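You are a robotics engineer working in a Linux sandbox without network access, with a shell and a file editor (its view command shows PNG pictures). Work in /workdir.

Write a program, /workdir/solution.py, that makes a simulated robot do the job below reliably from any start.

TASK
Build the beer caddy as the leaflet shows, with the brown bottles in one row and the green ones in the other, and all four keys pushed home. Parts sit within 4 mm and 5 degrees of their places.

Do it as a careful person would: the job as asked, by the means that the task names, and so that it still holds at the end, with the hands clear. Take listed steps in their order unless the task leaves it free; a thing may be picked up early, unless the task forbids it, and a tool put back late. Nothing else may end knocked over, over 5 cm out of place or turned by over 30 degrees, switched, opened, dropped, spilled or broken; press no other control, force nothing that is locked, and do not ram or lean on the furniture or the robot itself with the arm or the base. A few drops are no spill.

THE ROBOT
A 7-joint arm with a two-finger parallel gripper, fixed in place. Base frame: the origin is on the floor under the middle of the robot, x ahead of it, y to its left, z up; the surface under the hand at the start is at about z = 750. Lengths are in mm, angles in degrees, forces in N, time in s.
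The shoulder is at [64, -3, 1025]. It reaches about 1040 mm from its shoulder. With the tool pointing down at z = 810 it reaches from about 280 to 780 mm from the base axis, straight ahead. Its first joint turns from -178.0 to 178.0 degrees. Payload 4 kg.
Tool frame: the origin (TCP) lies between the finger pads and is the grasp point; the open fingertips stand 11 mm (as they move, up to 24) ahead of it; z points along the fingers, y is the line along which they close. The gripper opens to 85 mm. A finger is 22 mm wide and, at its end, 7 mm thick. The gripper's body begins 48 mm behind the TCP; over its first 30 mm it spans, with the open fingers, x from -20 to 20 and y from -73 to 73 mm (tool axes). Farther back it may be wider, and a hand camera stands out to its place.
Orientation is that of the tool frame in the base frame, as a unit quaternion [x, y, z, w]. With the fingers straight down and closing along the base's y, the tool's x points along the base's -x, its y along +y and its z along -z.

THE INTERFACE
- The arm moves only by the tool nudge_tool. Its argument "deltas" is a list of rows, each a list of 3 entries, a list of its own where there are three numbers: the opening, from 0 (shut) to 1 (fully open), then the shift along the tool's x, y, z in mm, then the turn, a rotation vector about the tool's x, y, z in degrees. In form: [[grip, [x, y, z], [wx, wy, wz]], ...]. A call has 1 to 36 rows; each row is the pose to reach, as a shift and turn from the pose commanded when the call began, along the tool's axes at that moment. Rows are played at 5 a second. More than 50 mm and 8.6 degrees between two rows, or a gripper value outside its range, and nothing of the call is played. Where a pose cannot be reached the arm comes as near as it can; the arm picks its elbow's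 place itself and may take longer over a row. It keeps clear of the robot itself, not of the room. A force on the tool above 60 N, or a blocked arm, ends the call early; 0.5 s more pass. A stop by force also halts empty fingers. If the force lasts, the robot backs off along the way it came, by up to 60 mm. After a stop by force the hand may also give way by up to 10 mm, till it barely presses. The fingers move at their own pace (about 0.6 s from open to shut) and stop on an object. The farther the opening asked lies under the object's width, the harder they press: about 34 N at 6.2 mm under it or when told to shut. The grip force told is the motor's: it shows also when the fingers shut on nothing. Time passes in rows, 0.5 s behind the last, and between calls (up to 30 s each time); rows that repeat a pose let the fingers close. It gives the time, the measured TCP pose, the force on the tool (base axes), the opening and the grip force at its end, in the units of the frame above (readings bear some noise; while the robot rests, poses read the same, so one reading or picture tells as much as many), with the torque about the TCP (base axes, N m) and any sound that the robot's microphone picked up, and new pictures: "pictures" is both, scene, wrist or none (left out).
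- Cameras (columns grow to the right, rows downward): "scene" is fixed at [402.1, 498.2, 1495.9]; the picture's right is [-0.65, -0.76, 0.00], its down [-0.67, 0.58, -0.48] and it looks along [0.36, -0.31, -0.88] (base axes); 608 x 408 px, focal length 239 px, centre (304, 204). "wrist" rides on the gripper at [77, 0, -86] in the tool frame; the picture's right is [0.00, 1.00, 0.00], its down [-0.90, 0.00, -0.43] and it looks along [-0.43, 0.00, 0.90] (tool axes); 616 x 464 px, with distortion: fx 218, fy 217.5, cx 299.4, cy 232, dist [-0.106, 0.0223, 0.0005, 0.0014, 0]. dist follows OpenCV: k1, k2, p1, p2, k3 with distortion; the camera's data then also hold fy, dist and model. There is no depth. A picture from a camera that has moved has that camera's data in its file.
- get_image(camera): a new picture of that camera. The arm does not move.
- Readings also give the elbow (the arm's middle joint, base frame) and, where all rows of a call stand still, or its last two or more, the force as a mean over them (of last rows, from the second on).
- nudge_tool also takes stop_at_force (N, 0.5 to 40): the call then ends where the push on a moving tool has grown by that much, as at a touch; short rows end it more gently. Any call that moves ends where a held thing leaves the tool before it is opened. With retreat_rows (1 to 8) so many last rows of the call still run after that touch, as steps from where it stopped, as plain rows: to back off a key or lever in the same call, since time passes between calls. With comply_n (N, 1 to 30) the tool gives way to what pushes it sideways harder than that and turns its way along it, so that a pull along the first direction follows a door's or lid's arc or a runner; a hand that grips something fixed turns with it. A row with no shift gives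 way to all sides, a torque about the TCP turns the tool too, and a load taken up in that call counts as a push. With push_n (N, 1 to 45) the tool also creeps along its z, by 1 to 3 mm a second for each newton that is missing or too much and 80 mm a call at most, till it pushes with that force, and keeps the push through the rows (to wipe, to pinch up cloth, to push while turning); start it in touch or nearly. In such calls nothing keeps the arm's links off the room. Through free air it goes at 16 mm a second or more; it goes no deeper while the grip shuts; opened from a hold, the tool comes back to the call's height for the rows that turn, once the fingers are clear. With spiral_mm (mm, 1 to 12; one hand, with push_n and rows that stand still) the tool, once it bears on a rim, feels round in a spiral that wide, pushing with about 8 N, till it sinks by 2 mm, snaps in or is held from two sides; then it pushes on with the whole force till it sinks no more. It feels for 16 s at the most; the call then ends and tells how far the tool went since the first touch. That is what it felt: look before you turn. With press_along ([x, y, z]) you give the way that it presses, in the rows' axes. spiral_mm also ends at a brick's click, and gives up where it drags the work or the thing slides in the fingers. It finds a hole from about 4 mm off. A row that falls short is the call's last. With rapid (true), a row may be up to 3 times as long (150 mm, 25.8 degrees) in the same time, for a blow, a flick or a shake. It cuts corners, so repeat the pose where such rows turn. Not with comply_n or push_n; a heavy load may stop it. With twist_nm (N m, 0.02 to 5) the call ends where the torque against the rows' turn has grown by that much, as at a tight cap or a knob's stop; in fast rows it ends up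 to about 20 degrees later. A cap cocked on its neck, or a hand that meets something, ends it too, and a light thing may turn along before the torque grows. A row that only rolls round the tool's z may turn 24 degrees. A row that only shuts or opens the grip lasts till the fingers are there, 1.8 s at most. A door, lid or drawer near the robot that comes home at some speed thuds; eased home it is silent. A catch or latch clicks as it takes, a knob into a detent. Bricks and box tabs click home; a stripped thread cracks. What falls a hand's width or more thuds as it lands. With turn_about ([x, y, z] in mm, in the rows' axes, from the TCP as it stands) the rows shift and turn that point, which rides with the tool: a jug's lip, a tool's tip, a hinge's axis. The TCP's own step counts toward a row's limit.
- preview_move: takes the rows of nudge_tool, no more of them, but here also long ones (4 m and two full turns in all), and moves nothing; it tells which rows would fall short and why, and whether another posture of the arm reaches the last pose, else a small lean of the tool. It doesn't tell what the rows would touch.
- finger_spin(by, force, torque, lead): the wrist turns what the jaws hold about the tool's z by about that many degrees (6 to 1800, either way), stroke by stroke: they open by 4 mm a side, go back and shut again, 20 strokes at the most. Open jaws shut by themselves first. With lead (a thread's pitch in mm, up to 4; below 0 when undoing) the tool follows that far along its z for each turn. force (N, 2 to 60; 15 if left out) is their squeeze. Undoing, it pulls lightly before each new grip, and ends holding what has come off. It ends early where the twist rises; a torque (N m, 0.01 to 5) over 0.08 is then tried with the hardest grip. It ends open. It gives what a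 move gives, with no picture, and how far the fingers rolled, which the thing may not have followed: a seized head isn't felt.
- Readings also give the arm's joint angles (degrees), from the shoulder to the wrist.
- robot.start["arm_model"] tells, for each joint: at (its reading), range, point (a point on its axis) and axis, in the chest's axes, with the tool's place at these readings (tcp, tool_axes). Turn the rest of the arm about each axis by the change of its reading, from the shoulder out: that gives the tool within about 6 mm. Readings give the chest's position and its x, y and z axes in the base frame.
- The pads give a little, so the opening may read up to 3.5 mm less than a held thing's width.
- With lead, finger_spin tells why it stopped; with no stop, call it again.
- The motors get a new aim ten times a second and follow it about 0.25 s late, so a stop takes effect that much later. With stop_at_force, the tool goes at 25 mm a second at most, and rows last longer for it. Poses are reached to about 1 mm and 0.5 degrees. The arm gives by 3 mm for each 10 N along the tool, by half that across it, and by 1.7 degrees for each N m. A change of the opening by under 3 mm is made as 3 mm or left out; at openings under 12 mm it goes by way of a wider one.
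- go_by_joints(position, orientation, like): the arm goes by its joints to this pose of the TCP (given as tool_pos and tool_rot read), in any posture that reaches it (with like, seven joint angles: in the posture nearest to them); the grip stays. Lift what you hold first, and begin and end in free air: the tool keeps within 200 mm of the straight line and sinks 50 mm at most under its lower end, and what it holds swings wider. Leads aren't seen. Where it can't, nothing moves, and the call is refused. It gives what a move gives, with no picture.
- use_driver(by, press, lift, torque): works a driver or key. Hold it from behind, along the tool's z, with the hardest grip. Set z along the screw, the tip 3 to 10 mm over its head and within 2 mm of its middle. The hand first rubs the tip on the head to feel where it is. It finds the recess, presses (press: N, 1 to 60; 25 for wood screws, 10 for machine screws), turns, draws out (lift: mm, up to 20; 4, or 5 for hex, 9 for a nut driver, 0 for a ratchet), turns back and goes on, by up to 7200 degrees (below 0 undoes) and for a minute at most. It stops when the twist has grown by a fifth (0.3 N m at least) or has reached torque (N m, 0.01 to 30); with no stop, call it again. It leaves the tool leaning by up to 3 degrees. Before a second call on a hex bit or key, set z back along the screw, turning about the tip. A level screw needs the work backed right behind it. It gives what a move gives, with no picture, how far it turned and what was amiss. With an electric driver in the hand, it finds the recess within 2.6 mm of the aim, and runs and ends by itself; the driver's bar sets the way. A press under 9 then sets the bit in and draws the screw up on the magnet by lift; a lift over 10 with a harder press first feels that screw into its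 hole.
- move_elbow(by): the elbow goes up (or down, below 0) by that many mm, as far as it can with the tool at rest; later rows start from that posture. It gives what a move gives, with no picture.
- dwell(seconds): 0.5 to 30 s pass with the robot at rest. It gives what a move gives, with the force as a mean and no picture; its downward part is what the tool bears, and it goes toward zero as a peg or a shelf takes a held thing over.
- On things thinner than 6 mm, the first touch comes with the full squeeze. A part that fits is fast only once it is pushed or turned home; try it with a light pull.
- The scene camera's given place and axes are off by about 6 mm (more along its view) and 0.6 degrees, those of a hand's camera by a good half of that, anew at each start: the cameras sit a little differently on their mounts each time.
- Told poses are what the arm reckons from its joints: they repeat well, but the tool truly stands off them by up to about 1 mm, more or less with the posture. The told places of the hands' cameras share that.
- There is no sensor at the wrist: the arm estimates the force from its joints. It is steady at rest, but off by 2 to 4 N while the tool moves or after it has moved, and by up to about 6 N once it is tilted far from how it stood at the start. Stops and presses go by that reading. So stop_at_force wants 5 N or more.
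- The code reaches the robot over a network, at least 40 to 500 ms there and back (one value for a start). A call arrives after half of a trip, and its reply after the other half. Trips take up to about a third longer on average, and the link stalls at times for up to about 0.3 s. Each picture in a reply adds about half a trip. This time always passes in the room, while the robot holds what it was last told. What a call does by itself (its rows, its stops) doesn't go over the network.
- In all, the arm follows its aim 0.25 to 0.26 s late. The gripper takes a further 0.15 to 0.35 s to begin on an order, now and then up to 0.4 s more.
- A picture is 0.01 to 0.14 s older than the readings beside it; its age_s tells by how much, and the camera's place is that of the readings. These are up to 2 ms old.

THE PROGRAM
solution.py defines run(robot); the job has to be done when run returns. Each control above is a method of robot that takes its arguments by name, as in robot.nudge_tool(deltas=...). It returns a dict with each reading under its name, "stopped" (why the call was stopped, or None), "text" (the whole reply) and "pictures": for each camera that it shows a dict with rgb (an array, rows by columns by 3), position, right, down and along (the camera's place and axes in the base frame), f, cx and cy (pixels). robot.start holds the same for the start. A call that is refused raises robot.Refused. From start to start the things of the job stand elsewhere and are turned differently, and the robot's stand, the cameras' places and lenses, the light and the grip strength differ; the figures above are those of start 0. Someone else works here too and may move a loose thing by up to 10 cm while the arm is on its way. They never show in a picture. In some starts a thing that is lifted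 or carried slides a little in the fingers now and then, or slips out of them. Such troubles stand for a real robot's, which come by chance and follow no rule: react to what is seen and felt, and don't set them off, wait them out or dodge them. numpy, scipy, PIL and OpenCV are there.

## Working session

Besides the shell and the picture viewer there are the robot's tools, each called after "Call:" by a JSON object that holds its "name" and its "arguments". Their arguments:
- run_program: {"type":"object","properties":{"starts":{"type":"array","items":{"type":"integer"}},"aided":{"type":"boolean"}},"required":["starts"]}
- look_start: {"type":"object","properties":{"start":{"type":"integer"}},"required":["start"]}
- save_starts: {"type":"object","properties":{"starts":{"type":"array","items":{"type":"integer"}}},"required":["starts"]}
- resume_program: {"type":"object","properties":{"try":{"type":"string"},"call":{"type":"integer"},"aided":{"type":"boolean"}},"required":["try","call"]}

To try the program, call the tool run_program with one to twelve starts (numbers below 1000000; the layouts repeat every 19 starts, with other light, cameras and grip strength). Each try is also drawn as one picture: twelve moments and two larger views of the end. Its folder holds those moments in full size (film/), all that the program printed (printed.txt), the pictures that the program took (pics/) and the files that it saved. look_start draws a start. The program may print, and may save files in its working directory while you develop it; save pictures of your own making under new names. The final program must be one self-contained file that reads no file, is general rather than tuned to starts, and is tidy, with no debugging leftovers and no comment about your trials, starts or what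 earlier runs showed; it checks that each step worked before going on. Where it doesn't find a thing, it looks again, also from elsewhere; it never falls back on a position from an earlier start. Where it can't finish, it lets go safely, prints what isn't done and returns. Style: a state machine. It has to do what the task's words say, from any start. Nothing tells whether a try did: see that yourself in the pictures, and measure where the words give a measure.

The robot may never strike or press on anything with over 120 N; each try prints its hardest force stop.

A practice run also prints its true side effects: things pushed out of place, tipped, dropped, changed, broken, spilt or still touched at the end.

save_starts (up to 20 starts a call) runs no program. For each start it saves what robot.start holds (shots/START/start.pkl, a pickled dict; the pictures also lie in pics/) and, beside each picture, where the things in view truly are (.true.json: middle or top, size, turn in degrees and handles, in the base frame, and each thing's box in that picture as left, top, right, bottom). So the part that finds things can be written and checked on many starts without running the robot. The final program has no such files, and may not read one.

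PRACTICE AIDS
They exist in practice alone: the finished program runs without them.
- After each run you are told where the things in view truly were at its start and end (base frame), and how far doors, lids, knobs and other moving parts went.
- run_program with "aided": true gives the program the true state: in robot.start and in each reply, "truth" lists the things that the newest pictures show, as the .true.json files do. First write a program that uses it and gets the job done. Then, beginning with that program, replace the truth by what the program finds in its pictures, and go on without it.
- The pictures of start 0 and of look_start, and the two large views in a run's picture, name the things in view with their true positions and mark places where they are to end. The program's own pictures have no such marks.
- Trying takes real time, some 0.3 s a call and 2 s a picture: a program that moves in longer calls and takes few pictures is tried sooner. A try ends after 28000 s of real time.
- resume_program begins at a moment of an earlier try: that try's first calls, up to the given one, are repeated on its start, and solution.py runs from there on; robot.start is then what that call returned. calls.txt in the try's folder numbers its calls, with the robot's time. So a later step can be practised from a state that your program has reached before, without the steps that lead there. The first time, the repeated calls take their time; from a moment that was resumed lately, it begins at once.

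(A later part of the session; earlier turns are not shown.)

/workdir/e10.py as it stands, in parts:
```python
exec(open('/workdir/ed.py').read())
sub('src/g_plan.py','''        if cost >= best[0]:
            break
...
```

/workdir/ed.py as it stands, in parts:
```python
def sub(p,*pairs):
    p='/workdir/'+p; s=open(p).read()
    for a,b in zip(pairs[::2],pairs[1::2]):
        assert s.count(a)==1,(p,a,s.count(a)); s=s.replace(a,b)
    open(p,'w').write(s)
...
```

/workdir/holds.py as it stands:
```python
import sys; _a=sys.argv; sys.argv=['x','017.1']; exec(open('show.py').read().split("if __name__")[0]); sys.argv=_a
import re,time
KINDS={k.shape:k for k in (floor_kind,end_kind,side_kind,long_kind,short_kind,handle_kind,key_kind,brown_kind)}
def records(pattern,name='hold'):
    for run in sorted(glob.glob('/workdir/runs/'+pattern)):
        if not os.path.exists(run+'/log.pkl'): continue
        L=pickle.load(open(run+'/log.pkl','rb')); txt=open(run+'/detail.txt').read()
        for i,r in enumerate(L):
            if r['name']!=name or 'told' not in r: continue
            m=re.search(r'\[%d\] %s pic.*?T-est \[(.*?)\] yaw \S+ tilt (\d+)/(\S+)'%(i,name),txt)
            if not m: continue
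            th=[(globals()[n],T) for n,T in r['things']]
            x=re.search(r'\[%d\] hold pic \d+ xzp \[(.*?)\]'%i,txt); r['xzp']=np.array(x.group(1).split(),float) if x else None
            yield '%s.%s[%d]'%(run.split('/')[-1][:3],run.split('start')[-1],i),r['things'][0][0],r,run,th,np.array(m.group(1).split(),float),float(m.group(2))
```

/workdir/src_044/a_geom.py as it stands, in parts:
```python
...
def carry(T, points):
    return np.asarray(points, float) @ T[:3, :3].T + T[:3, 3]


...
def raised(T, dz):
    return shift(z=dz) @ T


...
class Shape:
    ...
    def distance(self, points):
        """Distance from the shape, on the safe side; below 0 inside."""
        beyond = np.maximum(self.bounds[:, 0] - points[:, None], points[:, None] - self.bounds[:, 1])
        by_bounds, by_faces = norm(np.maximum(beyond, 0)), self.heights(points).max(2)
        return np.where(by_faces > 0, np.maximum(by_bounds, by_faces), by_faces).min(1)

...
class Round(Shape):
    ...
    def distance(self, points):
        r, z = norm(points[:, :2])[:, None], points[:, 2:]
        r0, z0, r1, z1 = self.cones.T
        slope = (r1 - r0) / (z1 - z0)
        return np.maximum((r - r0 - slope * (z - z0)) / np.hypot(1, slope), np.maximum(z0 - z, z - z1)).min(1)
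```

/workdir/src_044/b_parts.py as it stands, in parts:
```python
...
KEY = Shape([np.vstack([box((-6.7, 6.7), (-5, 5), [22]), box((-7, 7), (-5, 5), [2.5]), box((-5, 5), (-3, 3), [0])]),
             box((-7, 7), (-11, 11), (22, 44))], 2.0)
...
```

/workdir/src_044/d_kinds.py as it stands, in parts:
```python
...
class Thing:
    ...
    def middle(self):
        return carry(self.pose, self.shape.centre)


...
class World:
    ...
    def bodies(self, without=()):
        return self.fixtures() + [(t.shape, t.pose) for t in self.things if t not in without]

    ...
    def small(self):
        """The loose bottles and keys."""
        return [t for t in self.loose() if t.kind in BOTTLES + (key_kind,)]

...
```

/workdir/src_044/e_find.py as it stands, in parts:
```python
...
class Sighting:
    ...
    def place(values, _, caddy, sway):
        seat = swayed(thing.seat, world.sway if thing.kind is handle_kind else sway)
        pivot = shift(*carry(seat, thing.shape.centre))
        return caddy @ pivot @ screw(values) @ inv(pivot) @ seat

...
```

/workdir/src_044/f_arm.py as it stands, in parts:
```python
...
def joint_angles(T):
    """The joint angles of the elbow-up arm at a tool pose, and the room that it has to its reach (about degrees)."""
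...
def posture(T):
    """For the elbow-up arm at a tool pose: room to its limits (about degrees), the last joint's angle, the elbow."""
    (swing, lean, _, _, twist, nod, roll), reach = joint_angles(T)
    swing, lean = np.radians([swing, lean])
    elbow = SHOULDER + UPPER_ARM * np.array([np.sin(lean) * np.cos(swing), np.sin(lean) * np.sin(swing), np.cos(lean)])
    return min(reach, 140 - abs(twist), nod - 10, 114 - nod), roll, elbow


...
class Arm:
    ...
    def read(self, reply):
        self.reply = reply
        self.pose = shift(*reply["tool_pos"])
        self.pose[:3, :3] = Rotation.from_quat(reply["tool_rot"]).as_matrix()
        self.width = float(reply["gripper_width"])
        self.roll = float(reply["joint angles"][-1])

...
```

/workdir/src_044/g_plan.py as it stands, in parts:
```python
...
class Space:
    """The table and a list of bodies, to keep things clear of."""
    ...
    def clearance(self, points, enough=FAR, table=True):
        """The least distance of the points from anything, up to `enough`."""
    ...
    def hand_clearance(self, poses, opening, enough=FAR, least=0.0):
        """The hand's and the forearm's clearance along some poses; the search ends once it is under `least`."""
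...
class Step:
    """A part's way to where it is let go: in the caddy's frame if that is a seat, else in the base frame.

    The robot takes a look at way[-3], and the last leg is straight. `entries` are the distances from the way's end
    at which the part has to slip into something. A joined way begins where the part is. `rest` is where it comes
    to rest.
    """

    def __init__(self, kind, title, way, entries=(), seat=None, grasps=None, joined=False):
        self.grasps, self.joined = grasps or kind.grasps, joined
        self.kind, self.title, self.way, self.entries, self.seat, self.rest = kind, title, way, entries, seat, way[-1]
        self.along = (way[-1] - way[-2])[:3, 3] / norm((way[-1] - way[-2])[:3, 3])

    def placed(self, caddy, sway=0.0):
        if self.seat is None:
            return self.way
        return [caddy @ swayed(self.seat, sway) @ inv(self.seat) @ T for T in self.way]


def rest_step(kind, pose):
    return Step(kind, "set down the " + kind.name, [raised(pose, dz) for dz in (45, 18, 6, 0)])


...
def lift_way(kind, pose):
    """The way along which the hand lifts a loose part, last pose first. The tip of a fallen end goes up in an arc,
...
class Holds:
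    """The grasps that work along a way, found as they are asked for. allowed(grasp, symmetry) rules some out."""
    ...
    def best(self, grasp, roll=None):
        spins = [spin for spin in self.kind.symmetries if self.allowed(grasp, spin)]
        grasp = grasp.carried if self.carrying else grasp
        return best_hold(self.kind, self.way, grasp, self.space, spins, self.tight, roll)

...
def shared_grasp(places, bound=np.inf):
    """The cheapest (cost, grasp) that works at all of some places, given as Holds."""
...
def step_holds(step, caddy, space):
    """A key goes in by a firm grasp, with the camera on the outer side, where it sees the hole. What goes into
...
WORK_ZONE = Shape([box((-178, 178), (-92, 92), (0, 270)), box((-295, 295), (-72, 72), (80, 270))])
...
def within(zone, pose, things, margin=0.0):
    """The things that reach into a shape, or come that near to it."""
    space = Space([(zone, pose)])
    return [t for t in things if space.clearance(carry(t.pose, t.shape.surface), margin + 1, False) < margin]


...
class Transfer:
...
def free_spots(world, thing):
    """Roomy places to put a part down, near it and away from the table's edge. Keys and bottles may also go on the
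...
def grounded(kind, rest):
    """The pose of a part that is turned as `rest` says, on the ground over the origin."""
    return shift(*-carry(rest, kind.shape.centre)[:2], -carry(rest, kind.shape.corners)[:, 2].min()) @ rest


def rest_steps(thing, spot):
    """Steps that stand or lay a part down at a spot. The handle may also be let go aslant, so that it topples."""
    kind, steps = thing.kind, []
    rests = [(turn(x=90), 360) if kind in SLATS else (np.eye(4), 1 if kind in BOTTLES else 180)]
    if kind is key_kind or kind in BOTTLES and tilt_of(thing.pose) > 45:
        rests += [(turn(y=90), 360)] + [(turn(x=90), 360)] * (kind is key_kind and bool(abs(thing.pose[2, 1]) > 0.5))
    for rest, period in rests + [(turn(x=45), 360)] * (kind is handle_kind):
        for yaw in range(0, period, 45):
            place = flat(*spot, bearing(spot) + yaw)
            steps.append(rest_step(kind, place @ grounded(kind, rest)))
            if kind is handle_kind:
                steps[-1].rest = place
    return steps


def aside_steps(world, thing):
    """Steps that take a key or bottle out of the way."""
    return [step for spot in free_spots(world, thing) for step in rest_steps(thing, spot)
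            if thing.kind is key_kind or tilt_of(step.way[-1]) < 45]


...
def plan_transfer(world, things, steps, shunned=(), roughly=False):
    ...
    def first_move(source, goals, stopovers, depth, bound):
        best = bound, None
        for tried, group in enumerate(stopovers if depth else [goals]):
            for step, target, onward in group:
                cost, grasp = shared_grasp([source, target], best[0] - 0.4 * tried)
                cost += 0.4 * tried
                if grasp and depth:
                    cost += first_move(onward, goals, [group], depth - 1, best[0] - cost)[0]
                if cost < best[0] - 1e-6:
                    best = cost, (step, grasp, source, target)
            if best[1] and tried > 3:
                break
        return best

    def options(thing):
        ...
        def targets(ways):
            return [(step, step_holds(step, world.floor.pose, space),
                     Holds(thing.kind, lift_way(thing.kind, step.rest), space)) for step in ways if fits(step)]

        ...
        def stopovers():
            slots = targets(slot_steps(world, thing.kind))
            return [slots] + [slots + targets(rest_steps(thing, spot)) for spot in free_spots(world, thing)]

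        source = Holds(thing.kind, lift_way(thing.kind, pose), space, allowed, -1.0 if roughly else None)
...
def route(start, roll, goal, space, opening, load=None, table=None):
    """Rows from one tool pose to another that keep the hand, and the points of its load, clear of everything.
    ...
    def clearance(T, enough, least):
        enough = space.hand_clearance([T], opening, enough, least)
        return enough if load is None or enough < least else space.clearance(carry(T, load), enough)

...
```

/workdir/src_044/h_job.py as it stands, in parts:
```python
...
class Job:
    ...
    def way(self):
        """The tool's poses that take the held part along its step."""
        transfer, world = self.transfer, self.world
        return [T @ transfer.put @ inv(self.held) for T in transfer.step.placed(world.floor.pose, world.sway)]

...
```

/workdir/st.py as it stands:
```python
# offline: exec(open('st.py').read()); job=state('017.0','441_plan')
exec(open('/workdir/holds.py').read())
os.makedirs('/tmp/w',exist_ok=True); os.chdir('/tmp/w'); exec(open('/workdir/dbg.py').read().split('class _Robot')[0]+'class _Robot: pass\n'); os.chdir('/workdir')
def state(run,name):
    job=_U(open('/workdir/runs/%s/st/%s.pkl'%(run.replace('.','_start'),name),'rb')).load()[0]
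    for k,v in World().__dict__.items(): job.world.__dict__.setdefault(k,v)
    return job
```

```bash
cd /workdir && sed -n 26,140p dbg.py | cut -c1-260; python3 tl.py 044.121 100 1000 | cut -c1-80 | awk 'NR<200' | grep -v "1130\.\|1129\.\|1131\.\|1080\.\|1110\.\|1079\."
```

```text
class _Robot:
    def __init__(s, r, n=0): s.r, s.n, s.start, s.Refused, s.truth, s.t = r, n, r.start, r.Refused, None, 0
    def __getattr__(s, name):
        f = getattr(s.r, name)
        def call(**k):
            out = f(**k); s.n += 1; s.t = out.get('time', s.t)
            if 'truth' in out and name == 'get_image': s.truth = out['truth']
            if name == 'move_elbow': _F.write('   #%d rows elbow %.0f p %s q %s\n' % (s.n, k['by'], np.array(out['tool_pos']), np.round(out['joint angles']).astype(int)))
            if name == 'nudge_tool':
                extra = {a: b for a, b in out.items() if not a.startswith('joints allow') and a not in ('stops so far', 'mean force', 'stopped', 'text', 'time', 'tool_pos', 'tool_rot', 'ft_force', 'ft_torque', 'gripper_width', 'finger_force', 'joint angles', '
                _F.write('   #%d rows %d sf %s p %s F %s w %.1f q %s\n' % (s.n, len(k['deltas']), k.get('stop_at_force'), np.array(out['tool_pos']), np.array(out['ft_force']), out['gripper_width'], np.round(out['joint angles']).astype(int)))
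                if out['stopped'] or extra: _say('   #%d STOP' % s.n, (out['stopped'] or '')[:60], {a: b for a, b in extra.items() if a not in (out['stopped'] or '')} or '', np.array(out['ft_force']))
            return out
        return call
_F = open('detail.txt', 'w', buffering=1)
def _say(*a):
    _F.write(' '.join(map(str, a)) + '\n')
def _truth(kind, pose):
    tr = _R[0].truth
    if not tr: return ''
    tr = tr['things'] if isinstance(tr, dict) else tr
    c = carry(pose, kind.shape.centre); word = {'brown bottle': 'amber', 'green bottle': 'bottle'}.get(kind.name, kind.name)
    m = [t for t in tr if word in t['name'] and 'centre' in t]
    if not m: return 'T?'
    t = min(m, key=lambda t: norm(t['centre'] - c))
    if kind in BOTTLES and norm(t['centre'] - c) > 45: return 'T?'
    return 'T-est %s yaw %s tilt %s/%.1f' % ((t['centre'] - c) @ pose[:3, :3], '-' if kind in BOTTLES else '%.1f' % wrap(t['yaw'] - yaw_of(pose), 90), t['tilt'], tilt_of(pose))
_view0 = Arm.view
def _view(self):
    v = _view0(self); v.n = _R[0].n; job = _J[0]; tr = _R[0].truth
    if tr and job and job.world.site is not None:
        mine = [carry(v.tool @ job.held if job.held is not None and t is job.transfer.thing else t.pose, t.shape.centre) for t in job.world.things]
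        for t in (tr['things'] if isinstance(tr, dict) else tr):
            if 'centre' in t and any(k in t['name'] for k in ('caddy', 'divider', 'key', 'ale bottle')) and norm(np.array(mine) - t['centre']).min() > 4 and (t['name'], tuple(t['centre'])) not in _SEEN:
                _SEEN.add((t['name'], tuple(t['centre']))); _say('   UNEXPECTED', t['name'], t['centre'], 'yaw', t['yaw'], 'tilt', t['tilt'], 'off %.0f' % norm(np.array(mine) - t['centre']).min())
    return v
Arm.view = _view
def _rec(name, views, things):
    _LOG.append(dict(name=name, views=[(v.n, v.tool, v.opening) for v in views], told=[v.told[:3,3] for v in views], mount=views[0].camera.mount, gains=views[0].camera.gains, things=[(_IDS[id(s)], T) for s, T in things]))
    return '[%d] %s pic %s' % (len(_LOG) - 1, name, views[-1].n)
def _wrap(name, report):
    f = _G[name]
    def g(*a, **k):
        t = _time.process_time(); r = f(*a, **k)
        try: _say('  ', report(r, *a, **k), '(%.1fs)' % (_time.process_time() - t))
        except Exception: _say(_tb.format_exc())
        return r
    _G[name] = g
_wrap('refit', lambda f, views, w, th: '%s %s d %s sh %.2f n %d %s' % (_rec('refit', views, [(th.shape, f.pose)] + w.bodies([th])), th.kind.name, f.values, f.share, f.count, _truth(th.kind, f.pose)))
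_wrap('fit_hold', lambda f, v, w, th, held, *a: '%s xzp %s cad %s sh %.2f n %d sup %.2f %s | %s' % (_rec('hold', [v], [(th.shape, v.tool @ f.held)] + [(t.shape, f.caddy @ swayed(t.seat, f.sway)) for t in w.built() if t is not th]), f.values[[0, 2, 4]], f.value
_follow0 = Sighting.follow
def _follow(s, v):
    t = _time.process_time(); r = _follow0(s, v); job = _J[0]; kind = job.transfer.thing.kind; P = v.tool @ r[0] @ job.held
    out = _rec('slide', [v], [(kind.shape, P)]); _LOG[-1].update(held=job.held, width=job.transfer.grasp.width)
    _say('  ', '%s %s y %.1f sh %.2f n %d %s (%.1fs)' % (out, 'SLID %s' % s.values[::2] if r[1] else 'still', s.values[1], r[2], len(s.points), _truth(kind, P), _time.process_time() - t)); return r
Sighting.follow = _follow
_wrap('find_panel', lambda f, vs, w, th: '%s %s at %s z %s sh %.2f n %d score %.2f %s' % (_rec('panel', vs, [(th.shape, f.pose)] + w.bodies([th])), th.kind.name, carry(f.pose, th.shape.centre), np.round(f.pose[2, :3] * 100), f.share, f.count, f.score, _truth(t
_wrap('check_panels', lambda r, vs, w, *a: 'check_panels %s' % [t.kind.name for t in r])
_wrap('fit_swing', lambda f, v, w, th, *a: '%s d %s sh %.2f n %d %s' % (_rec('hang', [v], [(th.shape, v.tool @ f.held)]), f.values, f.share, f.count, _truth(th.kind, v.tool @ f.held)))
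_S0 = Sighting.__init__
def _S1(self, v, kind, held, width, others):
    _S0(self, v, kind, held, width, others); _rec('sight', [v], [(kind.shape, v.tool @ held)] + others)
Sighting.__init__ = _S1
def _seat(f, w, th):
    seat = swayed(th.seat, w.sway if th.kind is handle_kind else f.sway); pv = shift(*carry(seat, th.shape.centre)); return f.caddy @ pv @ screw(f.values[:6]) @ inv(pv) @ seat
_wrap('fit_seat', lambda f, views, w, th, *a: '%s d %s cad %s sh %.2f n %d err %.2f %s' % (_rec('seat', views, [(th.shape, _seat(f, w, th))] + [(t.shape, f.caddy @ swayed(t.seat, f.sway)) for t in w.built() if t is not th]), f.values[:6], f.values[6:11], f.sha
_wrap('fit_key', lambda r, views, w, head: '%s score %.2f at %s z %s %s' % (_rec('key', views, [(KEY, r[1])]), r[0], carry(r[1], KEY.centre), np.round(r[1][2, :3] * 100), _truth(key_kind, r[1])))
_wrap('calibrate', lambda r, views, *a: 'mount %s %s' % (np.round(unscrew(views[0].camera.mount), 2).tolist(), None if r is None else (r[:2, 3], round(yaw_of(r), 2), _truth(floor_kind, r))))
_wrap('choose_site', lambda r, *a: 'site %s' % (None if r is None else (r[:2, 3], round(yaw_of(r))),))
_wrap('plan_transfer', lambda r, *a: 'plan %s' % (None if r is None else '%s: %s at %s tilt %d g%d -> %s' % (r.step.title, r.thing.kind.name, r.thing.middle, tilt_of(r.thing.pose), r.thing.kind.grasps.index(r.grasp), r.step.way[-1][:3, 3])))
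_wrap('plan_push', lambda r, w, th: 'push %s %s %s' % (th.kind.name, th.middle, r and r[1]))
_wrap('take_stock', lambda r, ch, w: '%s %s' % (_rec('stock', ch.views, w.bodies()), ['%s %d,%d t%d' % (t.kind.name[:5], *t.middle[:2], tilt_of(t.pose)) for t in w.loose()]))
_touch0 = Job.touch
def _touch(self, *a, **k):
    r = _touch0(self, *a, **k); _say('   touch beyond %.1f' % r); return r
Job.touch = _touch
def _save(job, name):
    _os.makedirs('st', exist_ok=True)
    reply = job.arm.reply; job.arm.reply = None
    with open('st/%d_%s.pkl' % (_R[0].n, name), 'wb') as f: _P(f).dump((job, name, _R[0].n))
    job.arm.reply = reply
def _state(name):
    f = getattr(Job, name)
    def g(self, *a):
        _J[0] = self
        _say('%s  call %d t %.0f real %.0f job %d' % (name.upper(), _R[0].n, _R[0].t, _time.time() - _T0, self.done))
        if name in ('plan', 'carry', 'align', 'insert', 'recover', 'pick', 'finish', 'check'): _save(self, name)
        if STOP is not None and name == 'plan' and self.done >= STOP: return None
        try: return f(self, *a)
        except Trouble as e: _say('TROUBLE', e); raise
        except Exception: _say('TROUBLE', _tb.format_exc()); print(_tb.format_exc()[-600:]); raise
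    g.__name__ = name; setattr(Job, name, g)
for _n in 'rise make_room survey hang examine calibrate plan inspect pick carry approach align insert seat release verify straighten press recover check finish let_go'.split():
    if hasattr(Job, _n): _state(_n)
def run(robot):
    global _T0
    _T0 = _time.time(); _R[0] = _Robot(robot)
    try:
        if RESUME:
            job, name, _R[0].n = _U(_io.BytesIO(__import__('base64').b64decode(RESUME))).load(); job.arm.read(robot.start)
            if name in ('rise', 'recover'): job.arm.forget_aim()
            fresh = Job.__new__(Job); a0 = Arm.__init__; Arm.__init__ = lambda s, r: None; fresh.__init__(None); Arm.__init__ = a0
            for k, v in fresh.__dict__.items(): job.__dict__.setdefault(k, v)
            if name == 'plan' and job.done < 16: job.jobs = fresh.jobs
            for k, v in World().__dict__.items(): job.world.__dict__.setdefault(k, v)
            for t in job.world.things: t.__dict__.setdefault('strayed', False)
            for st in [s for j in job.jobs for s in j] + ([job.transfer.step] if job.transfer else []): st.__dict__.setdefault('rest', st.way[-1])
            job.run(getattr(job, name))
        else:
            job = Job(_R[0]); job.run(job.rise)
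        print('END job', job.done, 'calls', _R[0].n, 't %.0f real %.0f' % (_R[0].t, _time.time() - _T0))
    except Exception:
        print(_tb.format_exc()[-900:])
    finally:
        _pk.dump(_LOG, open('log.pkl', 'wb'))
pic 41 call 32 (+3) t 101.8 tcp [445. 147. 992.] z [ 0.1   0.18 -0.98]
pic 46 call 36 (+4) t 108.2 tcp [451. 153. 944.] z [ 0.1   0.19 -0.98]
pic 50 call 39 (+3) t 116.3 tcp [ 378.  407. 1231.] z [ 0.03  0.24 -0.97]
pic 53 call 41 (+2) t 130.1 tcp [430. 498. 980.] z [-0.01  0.21 -0.98]
pic 55 call 43 (+2) t 133.2 tcp [429. 497. 954.] z [-0.01  0.21 -0.98]
pic 68 call 53 (+10) t 159.9 tcp [705.  -4. 829.] z [ 0. -0. -1.]
pic 78 call 62 (+2) t 178.7 tcp [ 4.510e+02 -1.000e+00  1.129e+03] z [ 0.  0. -1
pic 96 call 77 (+3) t 241.7 tcp [649.  35. 828.] z [-0.2  -0.06 -0.98]
pic 101 call 81 (+4) t 248.0 tcp [639.  32. 779.] z [-0.2  -0.06 -0.98]
pic 106 call 85 (+4) t 262.6 tcp [ 495. -159.  785.] z [-0.01  0.2  -0.98]
pic 116 call 94 (+9) t 279.7 tcp [ 497. -424. 1067.] z [ 0.21 -0.   -0.98]
pic 120 call 98 (+4) t 286.1 tcp [ 508. -425. 1018.] z [ 0.21 -0.   -0.98]
pic 124 call 101 (+3) t 292.2 tcp [ 472. -300. 1137.] z [ 0.22 -0.01 -0.98]
pic 126 call 103 (+2) t 300.5 tcp [ 482. -200. 1072.] z [ 0.21  0.   -0.98]
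pic 131 call 107 (+2) t 307.2 tcp [ 480. -192. 1029.] z [ 0.27  0.   -0.96]
pic 133 call 109 (+2) t 309.1 tcp [ 481. -189. 1029.] z [ 0.27  0.01 -0.96]
pic 140 call 116 (+7) t 319.4 tcp [ 481. -167. 1016.] z [ 0.26 -0.   -0.97]
pic 145 call 120 (+4) t 325.0 tcp [ 481. -159. 1016.] z [ 0.26 -0.01 -0.97]
pic 147 call 122 (+2) t 327.4 tcp [ 481. -151. 1016.] z [ 0.26 -0.01 -0.97]
pic 149 call 124 (+2) t 329.9 tcp [ 480. -142. 1016.] z [ 0.26 -0.01 -0.97]
pic 151 call 126 (+2) t 332.5 tcp [ 480. -134. 1016.] z [ 0.26 -0.01 -0.97]
pic 153 call 128 (+2) t 334.7 tcp [ 480. -128. 1016.] z [ 0.26 -0.01 -0.97]
pic 156 call 131 (+3) t 340.0 tcp [ 467. -128. 1064.] z [ 0.26 -0.   -0.97]
pic 159 call 133 (+2) t 345.0 tcp [ 509. -468. 1062.] z [ 0.2  -0.01 -0.98]
pic 163 call 137 (+4) t 350.8 tcp [ 520. -469. 1013.] z [ 0.21 -0.   -0.98]
pic 168 call 141 (+4) t 371.2 tcp [ 550.   53. 1138.] z [ 0.26 -0.01 -0.97]
pic 170 call 143 (+2) t 379.5 tcp [ 496.  130. 1066.] z [ 0.22 -0.   -0.98]
pic 172 call 145 (+2) t 383.4 tcp [ 497.  123. 1017.] z [ 0.21 -0.01 -0.98]
pic 180 call 152 (+7) t 394.0 tcp [ 496.  100. 1005.] z [ 0.2  -0.   -0.98]
pic 182 call 154 (+2) t 396.7 tcp [ 496.   92. 1005.] z [ 0.2   0.   -0.98]
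pic 184 call 156 (+2) t 399.5 tcp [ 495.   84. 1005.] z [ 0.2   0.   -0.98]
pic 186 call 158 (+2) t 402.3 tcp [ 494.   75. 1005.] z [ 0.2   0.   -0.98]
pic 188 call 160 (+2) t 405.0 tcp [ 493.   70. 1005.] z [ 0.2   0.01 -0.98]
pic 192 call 163 (+3) t 410.5 tcp [ 483.   69. 1054.] z [ 0.2   0.01 -0.98]
pic 195 call 166 (+3) t 423.3 tcp [682. 172. 880.] z [ 0.  0. -1.]
pic 197 call 168 (+2) t 428.2 tcp [700. 154. 882.] z [ 0.21  0.36 -0.91]
pic 200 call 170 (+2) t 432.3 tcp [710. 200. 880.] z [ 0.  0. -1.]
pic 202 call 172 (+2) t 434.8 tcp [710. 152. 881.] z [-0.    0.42 -0.91]
pic 204 call 174 (+2) t 440.6 tcp [716. 133. 846.] z [-0.07  0.42 -0.91]
pic 208 call 178 (+4) t 446.8 tcp [714. 154. 802.] z [-0.07  0.42 -0.91]
pic 213 call 182 (+4) t 463.5 tcp [ 492. -183.  861.] z [ 0.    0.42 -0.91]
pic 215 call 184 (+2) t 466.6 tcp [ 492. -164.  837.] z [ 0.    0.42 -0.91]
pic 217 call 186 (+2) t 468.7 tcp [ 492. -167.  835.] z [-0.    0.42 -0.91]
pic 227 call 195 (+9) t 483.4 tcp [ 492. -186.  852.] z [ 0.    0.42 -0.91]
pic 232 call 199 (+4) t 507.6 tcp [349. 293. 928.] z [-0.  0. -1.]
pic 237 call 204 (+5) t 522.4 tcp [342. 302. 882.] z [ 0.42  0.   -0.91]
pic 240 call 207 (+3) t 529.5 tcp [362. 299. 850.] z [ 0. -0. -1.]
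pic 245 call 211 (+4) t 535.7 tcp [362. 300. 800.] z [ 0.  0. -1.]
pic 250 call 216 (+5) t 555.3 tcp [681.  25. 846.] z [-0. -0. -1.]
pic 252 call 218 (+2) t 558.3 tcp [681.  25. 819.] z [-0. -0. -1.]
pic 261 call 226 (+8) t 571.4 tcp [653.  24. 879.] z [ 0.  0. -1.]
pic 265 call 230 (+4) t 585.3 tcp [663.  15. 882.] z [ 0.37  0.21 -0.91]
pic 270 call 234 (+4) t 603.9 tcp [679.  60. 847.] z [ 0.04 -0.41 -0.91]
pic 274 call 238 (+4) t 610.1 tcp [680.  41. 801.] z [ 0.03 -0.43 -0.9 ]
pic 287 call 250 (+2) t 633.0 tcp [ 430.  470. 1109.] z [ 0.  0. -1.]
pic 299 call 261 (+3) t 684.4 tcp [573. 165. 881.] z [-0.  0. -1.]
pic 303 call 265 (+4) t 699.0 tcp [578. 158. 882.] z [ 0.21 -0.36 -0.91]
pic 305 call 267 (+2) t 702.8 tcp [588. 139. 987.] z [-0.  0. -1.]
pic 308 call 270 (+3) t 708.5 tcp [511. 186. 968.] z [ 0.37 -0.21 -0.91]
pic 313 call 274 (+4) t 732.2 tcp [588. 158. 840.] z [-0.01 -0.26 -0.97]
pic 335 call 294 (+3) t 802.6 tcp [600. 119. 918.] z [-0.  0. -1.]
pic 338 call 297 (+3) t 809.1 tcp [633.  88. 910.] z [-0.21  0.36 -0.91]
pic 342 call 301 (+4) t 831.0 tcp [638. 113. 837.] z [-0.29  0.18 -0.94]
pic 346 call 305 (+4) t 837.6 tcp [623. 121. 789.] z [-0.29  0.18 -0.94]
pic 351 call 309 (+4) t 856.9 tcp [681.  31. 834.] z [-0.03  0.34 -0.94]
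pic 353 call 311 (+2) t 859.9 tcp [681.  31. 808.] z [-0.03  0.34 -0.94]
pic 370 call 327 (+2) t 917.4 tcp [ 376.  454. 1109.] z [-0.  0. -1.]
pic 382 call 338 (+3) t 967.8 tcp [590. 147. 881.] z [-0.36 -0.21 -0.91]
pic 385 call 341 (+3) t 974.0 tcp [562. 155. 881.] z [ 0.21 -0.37 -0.91]
pic 388 call 344 (+3) t 983.6 tcp [617.  59. 967.] z [-0.21  0.37 -0.9 ]
pic 391 call 347 (+3) t 990.5 tcp [572. 153. 928.] z [ 0. -0. -1.]
pic 393 call 349 (+2) t 998.6 tcp [593. 143. 847.] z [-0.25 -0.08 -0.96]
```

```bash
cd /workdir && cat > /tmp/e.py <<'E'
exec(open('ed.py').read())
sub('src/g_plan.py','''    at which the part has to slip into something. A joined way begins where the part is. `rest` is where it comes
    to rest.
    """
''','''    at which the part has to slip into something. A joined way begins where the part is. `rest` is where it comes
    to rest, and `toll` what speaks against that place.
    """

    toll = 0.0
''',
'''def rest_steps(thing, spot):
    """Steps that stand or lay a part down at a spot. The handle may also be let go aslant, so that it topples."""
''','''def rest_steps(thing, spot, rank):
    """Steps that stand or lay a part down at a spot. The handle may also be let go aslant, so that it topples."""
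''',
'''            steps.append(rest_step(kind, place @ grounded(kind, rest)))
''','''            steps.append(rest_step(kind, place @ grounded(kind, rest)))
            steps[-1].toll = 0.4 * rank
''',
'''    return [step for spot in free_spots(world, thing) for step in rest_steps(thing, spot)
''','''    return [step for rank, spot in enumerate(free_spots(world, thing)) for step in rest_steps(thing, spot, rank)
''',
'''                cost, grasp = shared_grasp([source, target], best[0] - 0.4 * tried)
                cost += 0.4 * tried
''','''                cost, grasp = shared_grasp([source, target], best[0] - step.toll)
                cost += step.toll
''',
'''            return [slots] + [slots + targets(rest_steps(thing, spot)) for spot in free_spots(world, thing)]
''','''            return [slots] + [slots + targets(rest_steps(thing, spot, rank))
                              for rank, spot in enumerate(free_spots(world, thing), 1)]
''')
E
python3 /tmp/e.py; grep -n "rest_steps\|def shared_grasp" src/*.py; ./mkd.sh 5
```

```text
src/g_plan.py:190:def shared_grasp(places, bound=np.inf):
src/g_plan.py:326:def rest_steps(thing, spot, rank):
src/g_plan.py:344:    return [step for rank, spot in enumerate(free_spots(world, thing)) for step in rest_steps(thing, spot, rank)
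src/g_plan.py:405:            return [slots] + [slots + targets(rest_steps(thing, spot, rank))
2956 solution.py
```

Call:
{"name": "run_program", "arguments": {"starts": [110,113], "aided": true}}

```text
start 110: the program ran to its end; ended at 659 s after 248 calls; force stops 0; side effects: none; picture: runs/045_start110/film.png
truly, at the start (base frame, mm): caddy floor middle [473.0, 92.0, 763.0], turned 165.0 degrees; caddy end middle [480.0, -380.0, 892.0], turned -90.0 degrees; caddy side middle [480.0, -292.0, 798.0], turned 0.0 degrees; short divider middle [400.0, -160.0, 788.0], turned -90.0 degrees; caddy end middle [480.0, -336.0, 892.0], turned -90.0 degrees; caddy side middle [480.0, -248.0, 798.0], turned 0.0 degrees; short divider middle [560.0, -160.0, 788.0], turned -90.0 degrees; long divider middle [480.0, -204.0, 790.0], turned 0.0 degrees; caddy handle middle [465.0, 330.0, 778.0], turned -3.0 degrees; wedge key middle [315.0, 204.0, 757.0], turned -59.0 degrees; wedge key middle [429.0, 243.0, 772.0], turned 80.0 degrees; wedge key middle [387.0, 257.0, 780.0], turned -26.0 degrees; wedge key middle [644.0, 219.0, 772.0], turned 54.0 degrees; amber ale bottle middle [375.0, 394.0, 853.0], turned -108.0 degrees; amber ale bottle middle [469.0, 399.0, 853.0], turned -93.0 degrees; amber ale bottle middle [545.0, 390.0, 853.0], turned -157.0 degrees
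truly, at the end (base frame, mm): caddy floor middle [445.0, 57.0, 763.0], turned -89.0 degrees; caddy end middle [444.0, 159.0, 884.0], turned -89.0 degrees; caddy side middle [513.0, 57.0, 825.0], turned 90.0 degrees; short divider middle [400.0, -160.0, 788.0], turned -90.0 degrees; caddy end middle [446.0, -46.0, 884.0], turned -89.0 degrees; caddy side middle [480.0, -248.0, 798.0], turned 0.0 degrees; short divider middle [560.0, -160.0, 788.0], turned -90.0 degrees; long divider middle [480.0, -204.0, 790.0], turned 0.0 degrees; caddy handle middle [465.0, 330.0, 778.0], turned -3.0 degrees; wedge key middle [315.0, 204.0, 757.0], turned -59.0 degrees; wedge key middle [429.0, 243.0, 772.0], turned 80.0 degrees; wedge key middle [444.0, 173.0, 776.0], turned -89.0 degrees; amber ale bottle middle [375.0, 394.0, 853.0], turned -108.0 degrees; amber ale bottle middle [469.0, 399.0, 853.0], turned -93.0 degrees; amber ale bottle middle [545.0, 390.0, 853.0], turned -157.0 degrees; pale ale bottle middle [391.0, 496.0, 853.0], turned -66.0 degrees
Trouble: there is no free way
Trouble: there is no free way
Not done: side, long divider, short divider, short divider, brown bottle, brown bottle, brown bottle, green bottle, green bottle, green bottle, handle into one end, handle into the other end, handle key, handle key
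END job 5 calls 248 t 659 real 743

start 113: the program ran to its end; ended at 802 s after 325 calls; force stops 0; side effects: none; picture: runs/045_start113/film.png
truly, at the start (base frame, mm): caddy floor middle [635.0, 54.0, 763.0], turned 81.0 degrees; caddy end middle [561.0, -381.0, 892.0], turned -92.0 degrees; caddy side middle [564.0, -293.0, 798.0], turned -2.0 degrees; short divider middle [488.0, -159.0, 788.0], turned -92.0 degrees; caddy end middle [562.0, -337.0, 892.0], turned -92.0 degrees; caddy side middle [565.0, -249.0, 798.0], turned -2.0 degrees; short divider middle [648.0, -164.0, 788.0], turned -92.0 degrees; long divider middle [567.0, -205.0, 790.0], turned -2.0 degrees; caddy handle middle [589.0, 316.0, 778.0], turned -4.0 degrees; wedge key middle [592.0, 198.0, 757.0], turned -91.0 degrees; wedge key middle [516.0, 195.0, 761.0], turned -7.0 degrees; wedge key middle [407.0, 308.0, 772.0], turned -171.0 degrees; wedge key middle [791.0, 362.0, 772.0], turned 24.0 degrees; amber ale bottle middle [508.0, 377.0, 853.0], turned 171.0 degrees; amber ale bottle middle [624.0, 381.0, 853.0], turned -94.0 degrees; amber ale bottle middle [698.0, 378.0, 853.0], turned -94.0 degrees
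truly, at the end (base frame, mm): caddy floor middle [496.0, 54.0, 763.0], turned 90.0 degrees; caddy end middle [496.0, -48.0, 884.0], turned -90.0 degrees; caddy side middle [564.0, -293.0, 798.0], turned -2.0 degrees; short divider middle [488.0, -159.0, 788.0], turned -92.0 degrees; caddy end middle [497.0, 156.0, 884.0], turned -90.0 degrees; caddy side middle [429.0, 54.0, 825.0], turned -90.0 degrees; short divider middle [648.0, -164.0, 788.0], turned -92.0 degrees; long divider middle [567.0, -205.0, 790.0], turned -2.0 degrees; caddy handle middle [589.0, 316.0, 778.0], turned -4.0 degrees; wedge key middle [495.0, -62.0, 776.0], turned -91.0 degrees; wedge key middle [456.0, -526.0, 761.0], turned -139.0 degrees; wedge key middle [791.0, 362.0, 772.0], turned 24.0 degrees; amber ale bottle middle [624.0, 381.0, 853.0], turned -94.0 degrees; amber ale bottle middle [698.0, 378.0, 853.0], turned -94.0 degrees; pale ale bottle middle [456.0, 476.0, 853.0], turned 66.0 degrees; pale ale bottle middle [667.0, 481.0, 853.0], turned -95.0 degrees
Trouble: the fingers missed the key
Not done: side, long divider, short divider, short divider, brown bottle, brown bottle, brown bottle, green bottle, green bottle, green bottle, handle into one end, handle into the other end, handle key, handle key
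END job 5 calls 325 t 802 real 792
```

```bash
cd /workdir; grep -n "plan \|TROUBLE\|STOP" runs/045_start113/detail.txt | cut -c1-170 | head -40; echo; grep -n "plan \|TROUBLE\|STOP\|^CARRY" runs/045_start110/detail.txt | cut -c1-170 | head -40; ls runs/045_start110/st
```

```text
29:   plan set down the key: key at [516.3 195.8 761. ] tilt 90 g126 -> [ 469.4 -541.6  761. ] (1.9s)
66:   plan set down the key: key at [592.1 197.8 757. ] tilt 90 g28 -> [751.9 -77.2 757. ] (1.1s)
104:   plan slide the floor: floor at [635.5  53.1 763. ] tilt 0 g14 -> [495.   48.3 750. ] (0.4s)
132:   plan end: end at [ 562.8 -337.3  892. ] tilt 0 g0 -> [102.   0.   0.] (0.1s)
177:   plan end: end at [ 561.3 -381.3  892. ] tilt 0 g2 -> [-102.    0.    0.] (0.0s)
245:   plan floor key: key at [407.7 308.2 772. ] tilt 0 g8 -> [115.4   0.    4. ] (1.0s)
253:   plan floor key: key at [407.3 307.7 772. ] tilt 0 g8 -> [115.4   0.    4. ] (0.4s)
285:   plan set down the key: key at [730.4 -75.1 757. ] tilt 90 g26 -> [678.4 -71.9 757. ] (9.6s)
301:TROUBLE the fingers missed the key
324:   plan set down the key: key at [759.6 -27.2 757. ] tilt 90 g26 -> [680. -22. 757.] (8.6s)
360:   plan floor key: key at [679.8  -0.4 757. ] tilt 90 g21 -> [-115.4    0.     4. ] (0.6s)
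401:   plan side: side at [ 565.7 -249.4  798. ] tilt 0 g0 -> [ 0.  67.5 35. ] (0.1s)

29:   plan slide the floor: floor at [473.7  92.1 763. ] tilt 0 g0 -> [445.   55.8 750. ] (0.3s)
56:   plan end: end at [ 480.7 -336.2  892. ] tilt 0 g0 -> [102.   0.   0.] (0.0s)
66:CARRY  call 53 t 145 real 143 job 0
100:   plan end: end at [ 480.7 -380.2  892. ] tilt 0 g0 -> [-102.    0.    0.] (0.0s)
109:CARRY  call 84 t 196 real 202 job 1
144:   plan floor key: key at [387.1 257.6 780. ] tilt 0 g8 -> [115.4   0.    4. ] (1.4s)
151:   plan floor key: key at [387.3 257.9 780. ] tilt 0 g8 -> [115.4   0.    4. ] (0.3s)
159:CARRY  call 122 t 286 real 307 job 2
160:TROUBLE there is no free way
163:CARRY  call 123 t 318 real 369 job 2
165:TROUBLE there is no free way
168:CARRY  call 125 t 350 real 428 job 2
216:   plan floor key: key at [386.4 258.8 780. ] tilt 0 g8 -> [115.4   0.    4. ] (1.0s)
233:CARRY  call 172 t 469 real 560 job 2
259:   plan floor key: key at [644.9 219.9 772. ] tilt 0 g8 -> [-115.4    0.     4. ] (0.5s)
268:   plan floor key: key at [644.3 219.9 772. ] tilt 0 g8 -> [-115.4    0.     4. ] (0.4s)
279:CARRY  call 206 t 569 real 646 job 3
305:   plan side: side at [ 480.9 -292.4  798. ] tilt 0 g0 -> [ 0.  67.5 35. ] (0.2s)
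316:CARRY  call 231 t 623 real 705 job 4
109_plan.pkl
115_pick.pkl
122_carry.pkl
122_recover.pkl
123_carry.pkl
124_recover.pkl
125_carry.pkl
129_align.pkl
130_insert.pkl
157_plan.pkl
164_pick.pkl
172_carry.pkl
178_align.pkl
179_insert.pkl
188_plan.pkl
196_pick.pkl
206_carry.pkl
211_align.pkl
212_insert.pkl
222_pick.pkl
222_plan.pkl
231_carry.pkl
236_align.pkl
237_insert.pkl
248_plan.pkl
29_pick.pkl
29_plan.pkl
38_align.pkl
39_insert.pkl
45_pick.pkl
45_plan.pkl
53_carry.pkl
58_align.pkl
59_insert.pkl
77_pick.pkl
77_plan.pkl
84_carry.pkl
90_align.pkl
91_insert.pkl
```

```bash
cd /workdir && ls runs/045_start113/st | head -30 | tr '\n' ' '; cat > t87.py <<'E'
exec(open('st.py').read())
import glob
f=sorted(glob.glob('runs/045_start113/st/*_plan.pkl'),key=lambda p:int(p.split('/')[-1].split('_')[0]))
for p in f[:2]:
    job=state('045.113',p.split('/')[-1][:-4]); w=job.world
    key=within(WORK_ZONE,w.site,w.small())[0]; print(key.middle.round(),'table',w.table.corners[::2,:2].tolist(),'site',w.site[:2,3])
    space=Space(w.bodies([key])); src=Holds(key.kind,lift_way(key.kind,key.pose),space)
    for rank,s in enumerate(free_spots(w,key)):
        best=min([shared_grasp([src,step_holds(st,w.floor.pose,space)])[0] for st in rest_steps(key,s,rank) if space.clearance(carry(st.way[-2],KEY.surface),9,False)>3]+[99])
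        print(rank,s,round(w.table.distance(s[None])[0]),round(space.clearance((s+(0,0,5))[None],100,False)),round(best,2))
E
cat > t88.py <<'E'
exec(open('st.py').read())
job=state('045.110','122_carry'); w=job.world; arm=job.arm; th=job.transfer.thing
goal=job.way()[0]; space=Space(w.bodies([th])); load=carry(job.held,KEY.surface)
for n,T in (('start',arm.aim),('goal',goal)):
    print(n,T[:3,3].round(),T[:3,2].round(2),T[:3,0].round(2),np.round(joint_angles(T)[0]),round(posture(T)[0]),space.hand_clearance([T],int(arm.width),30,-9))
print(arm.roll,w.table.corners[::2,:2].tolist())
t=time.time(); r=route(arm.aim,arm.roll,goal,space,int(round(arm.width)),load,None); print(r and len(r[0]+r[1]),time.time()-t)
for dz in (0,30,65,105,145,185,230,280):
    print(dz,[ (round(posture(raised(T,dz))[0]),round(posture(raised(T,dz))[1]),round(space.hand_clearance([raised(T,dz)],int(arm.width),30,-9))) for T in (arm.aim,goal)])
E
(OMP_NUM_THREADS=1 timeout 400 python3 t87.py > /tmp/o1 2>&1 & OMP_NUM_THREADS=1 timeout 400 python3 t88.py > /tmp/o2 2>&1; wait); cat /tmp/o1 /tmp/o2
```

```text
107_carry.pkl 113_align.pkl 114_insert.pkl 132_pick.pkl 132_plan.pkl 140_carry.pkl 145_align.pkl 148_insert.pkl 173_pick.pkl 183_plan.pkl 190_pick.pkl 197_carry.pkl 201_align.pkl 202_insert.pkl 211_plan.pkl 219_pick.pkl 225_recover.pkl 243_plan.pkl 250_pick.pkl 258_carry.pkl 261_align.pkl 262_insert.pkl 268_plan.pkl 274_pick.pkl 281_carry.pkl 288_align.pkl 289_insert.pkl 298_pick.pkl 298_plan.pkl 29_plan.pkl [592. 198. 757.] table [[1048.0, 696.0], [373.0, 696.0], [373.0, -183.0], [379.0, -591.0], [787.0, -588.0], [889.0, -552.0], [1030.0, -453.0], [1048.0, -426.0]] site [495.   48.3]
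0 [ 455. -525.  750.] -65 100 3.12
1 [730. -75. 750.] -318 55 3.32
2 [730. 175. 750.] -318 42 3.91
3 [755. 100. 750.] -293 44 4.39
4 [480. 600. 750.] -96 86 5.53
5 [730.   0. 750.] -318 41 3.24
6 [ 505. -475.  750.] -115 77 3.12
7 [ 555. -525.  750.] -65 100 5.38
8 [530. 550. 750.] -146 40 6.21
9 [ 605. -475.  750.] -114 73 6.02
10 [ 430. -450.  750.] -53 54 3.12
11 [430. 550. 750.] -57 37 5.14
[592. 198. 757.] table [[1048.0, 696.0], [373.0, 696.0], [373.0, -183.0], [379.0, -591.0], [787.0, -588.0], [889.0, -552.0], [1030.0, -453.0], [1048.0, -426.0]] site [495.   48.3]
0 [730. -75. 750.] -318 55 3.32
1 [730. 175. 750.] -318 42 3.91
2 [755. 100. 750.] -293 44 4.39
3 [480. 600. 750.] -96 86 5.53
4 [730.   0. 750.] -318 41 3.24
5 [ 530. -475.  750.] -115 76 3.21
6 [530. 550. 750.] -146 40 6.21
7 [ 605. -475.  750.] -114 73 6.02
8 [ 455. -450.  750.] -78 53 3.12
9 [430. 550. 750.] -57 37 5.14
10 [ 430. -525.  750.] -52 12 11.23
start [374. 264. 854.] [ 0.4 -0.2 -0.9] [-0.8  0.4 -0.4] [ 59.  29.   0. 117.  41.  40.  61.] 30 30
goal [447. -98. 861.] [-0.   0.4 -0.9] [ 0.  -0.9 -0.4] [-31.  34.   0. 103. -25.  59. -43.] 49 24.920308845601163
46.7 [[1048.0, 690.0], [994.0, 696.0], [277.0, 693.0], [274.0, -276.0], [277.0, -552.0], [283.0, -558.0], [331.0, -576.0], [565.0, -594.0], [757.0, -594.0], [784.0, -591.0], [886.0, -549.0], [1033.0, -477.0], [1048.0, -426.0]]
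44 0.1663808822631836
0 [(30, 61, 30), (49, -43, 25)]
30 [(34, 66, 30), (51, -45, 25)]
65 [(39, 72, 30), (46, -47, 25)]
105 [(46, 76, 30), (40, -50, 25)]
145 [(52, 81, 30), (34, -53, 25)]
185 [(46, 84, 30), (27, -55, 27)]
230 [(38, 88, 30), (20, -58, 30)]
280 [(30, 92, 30), (12, -61, 30)]
```

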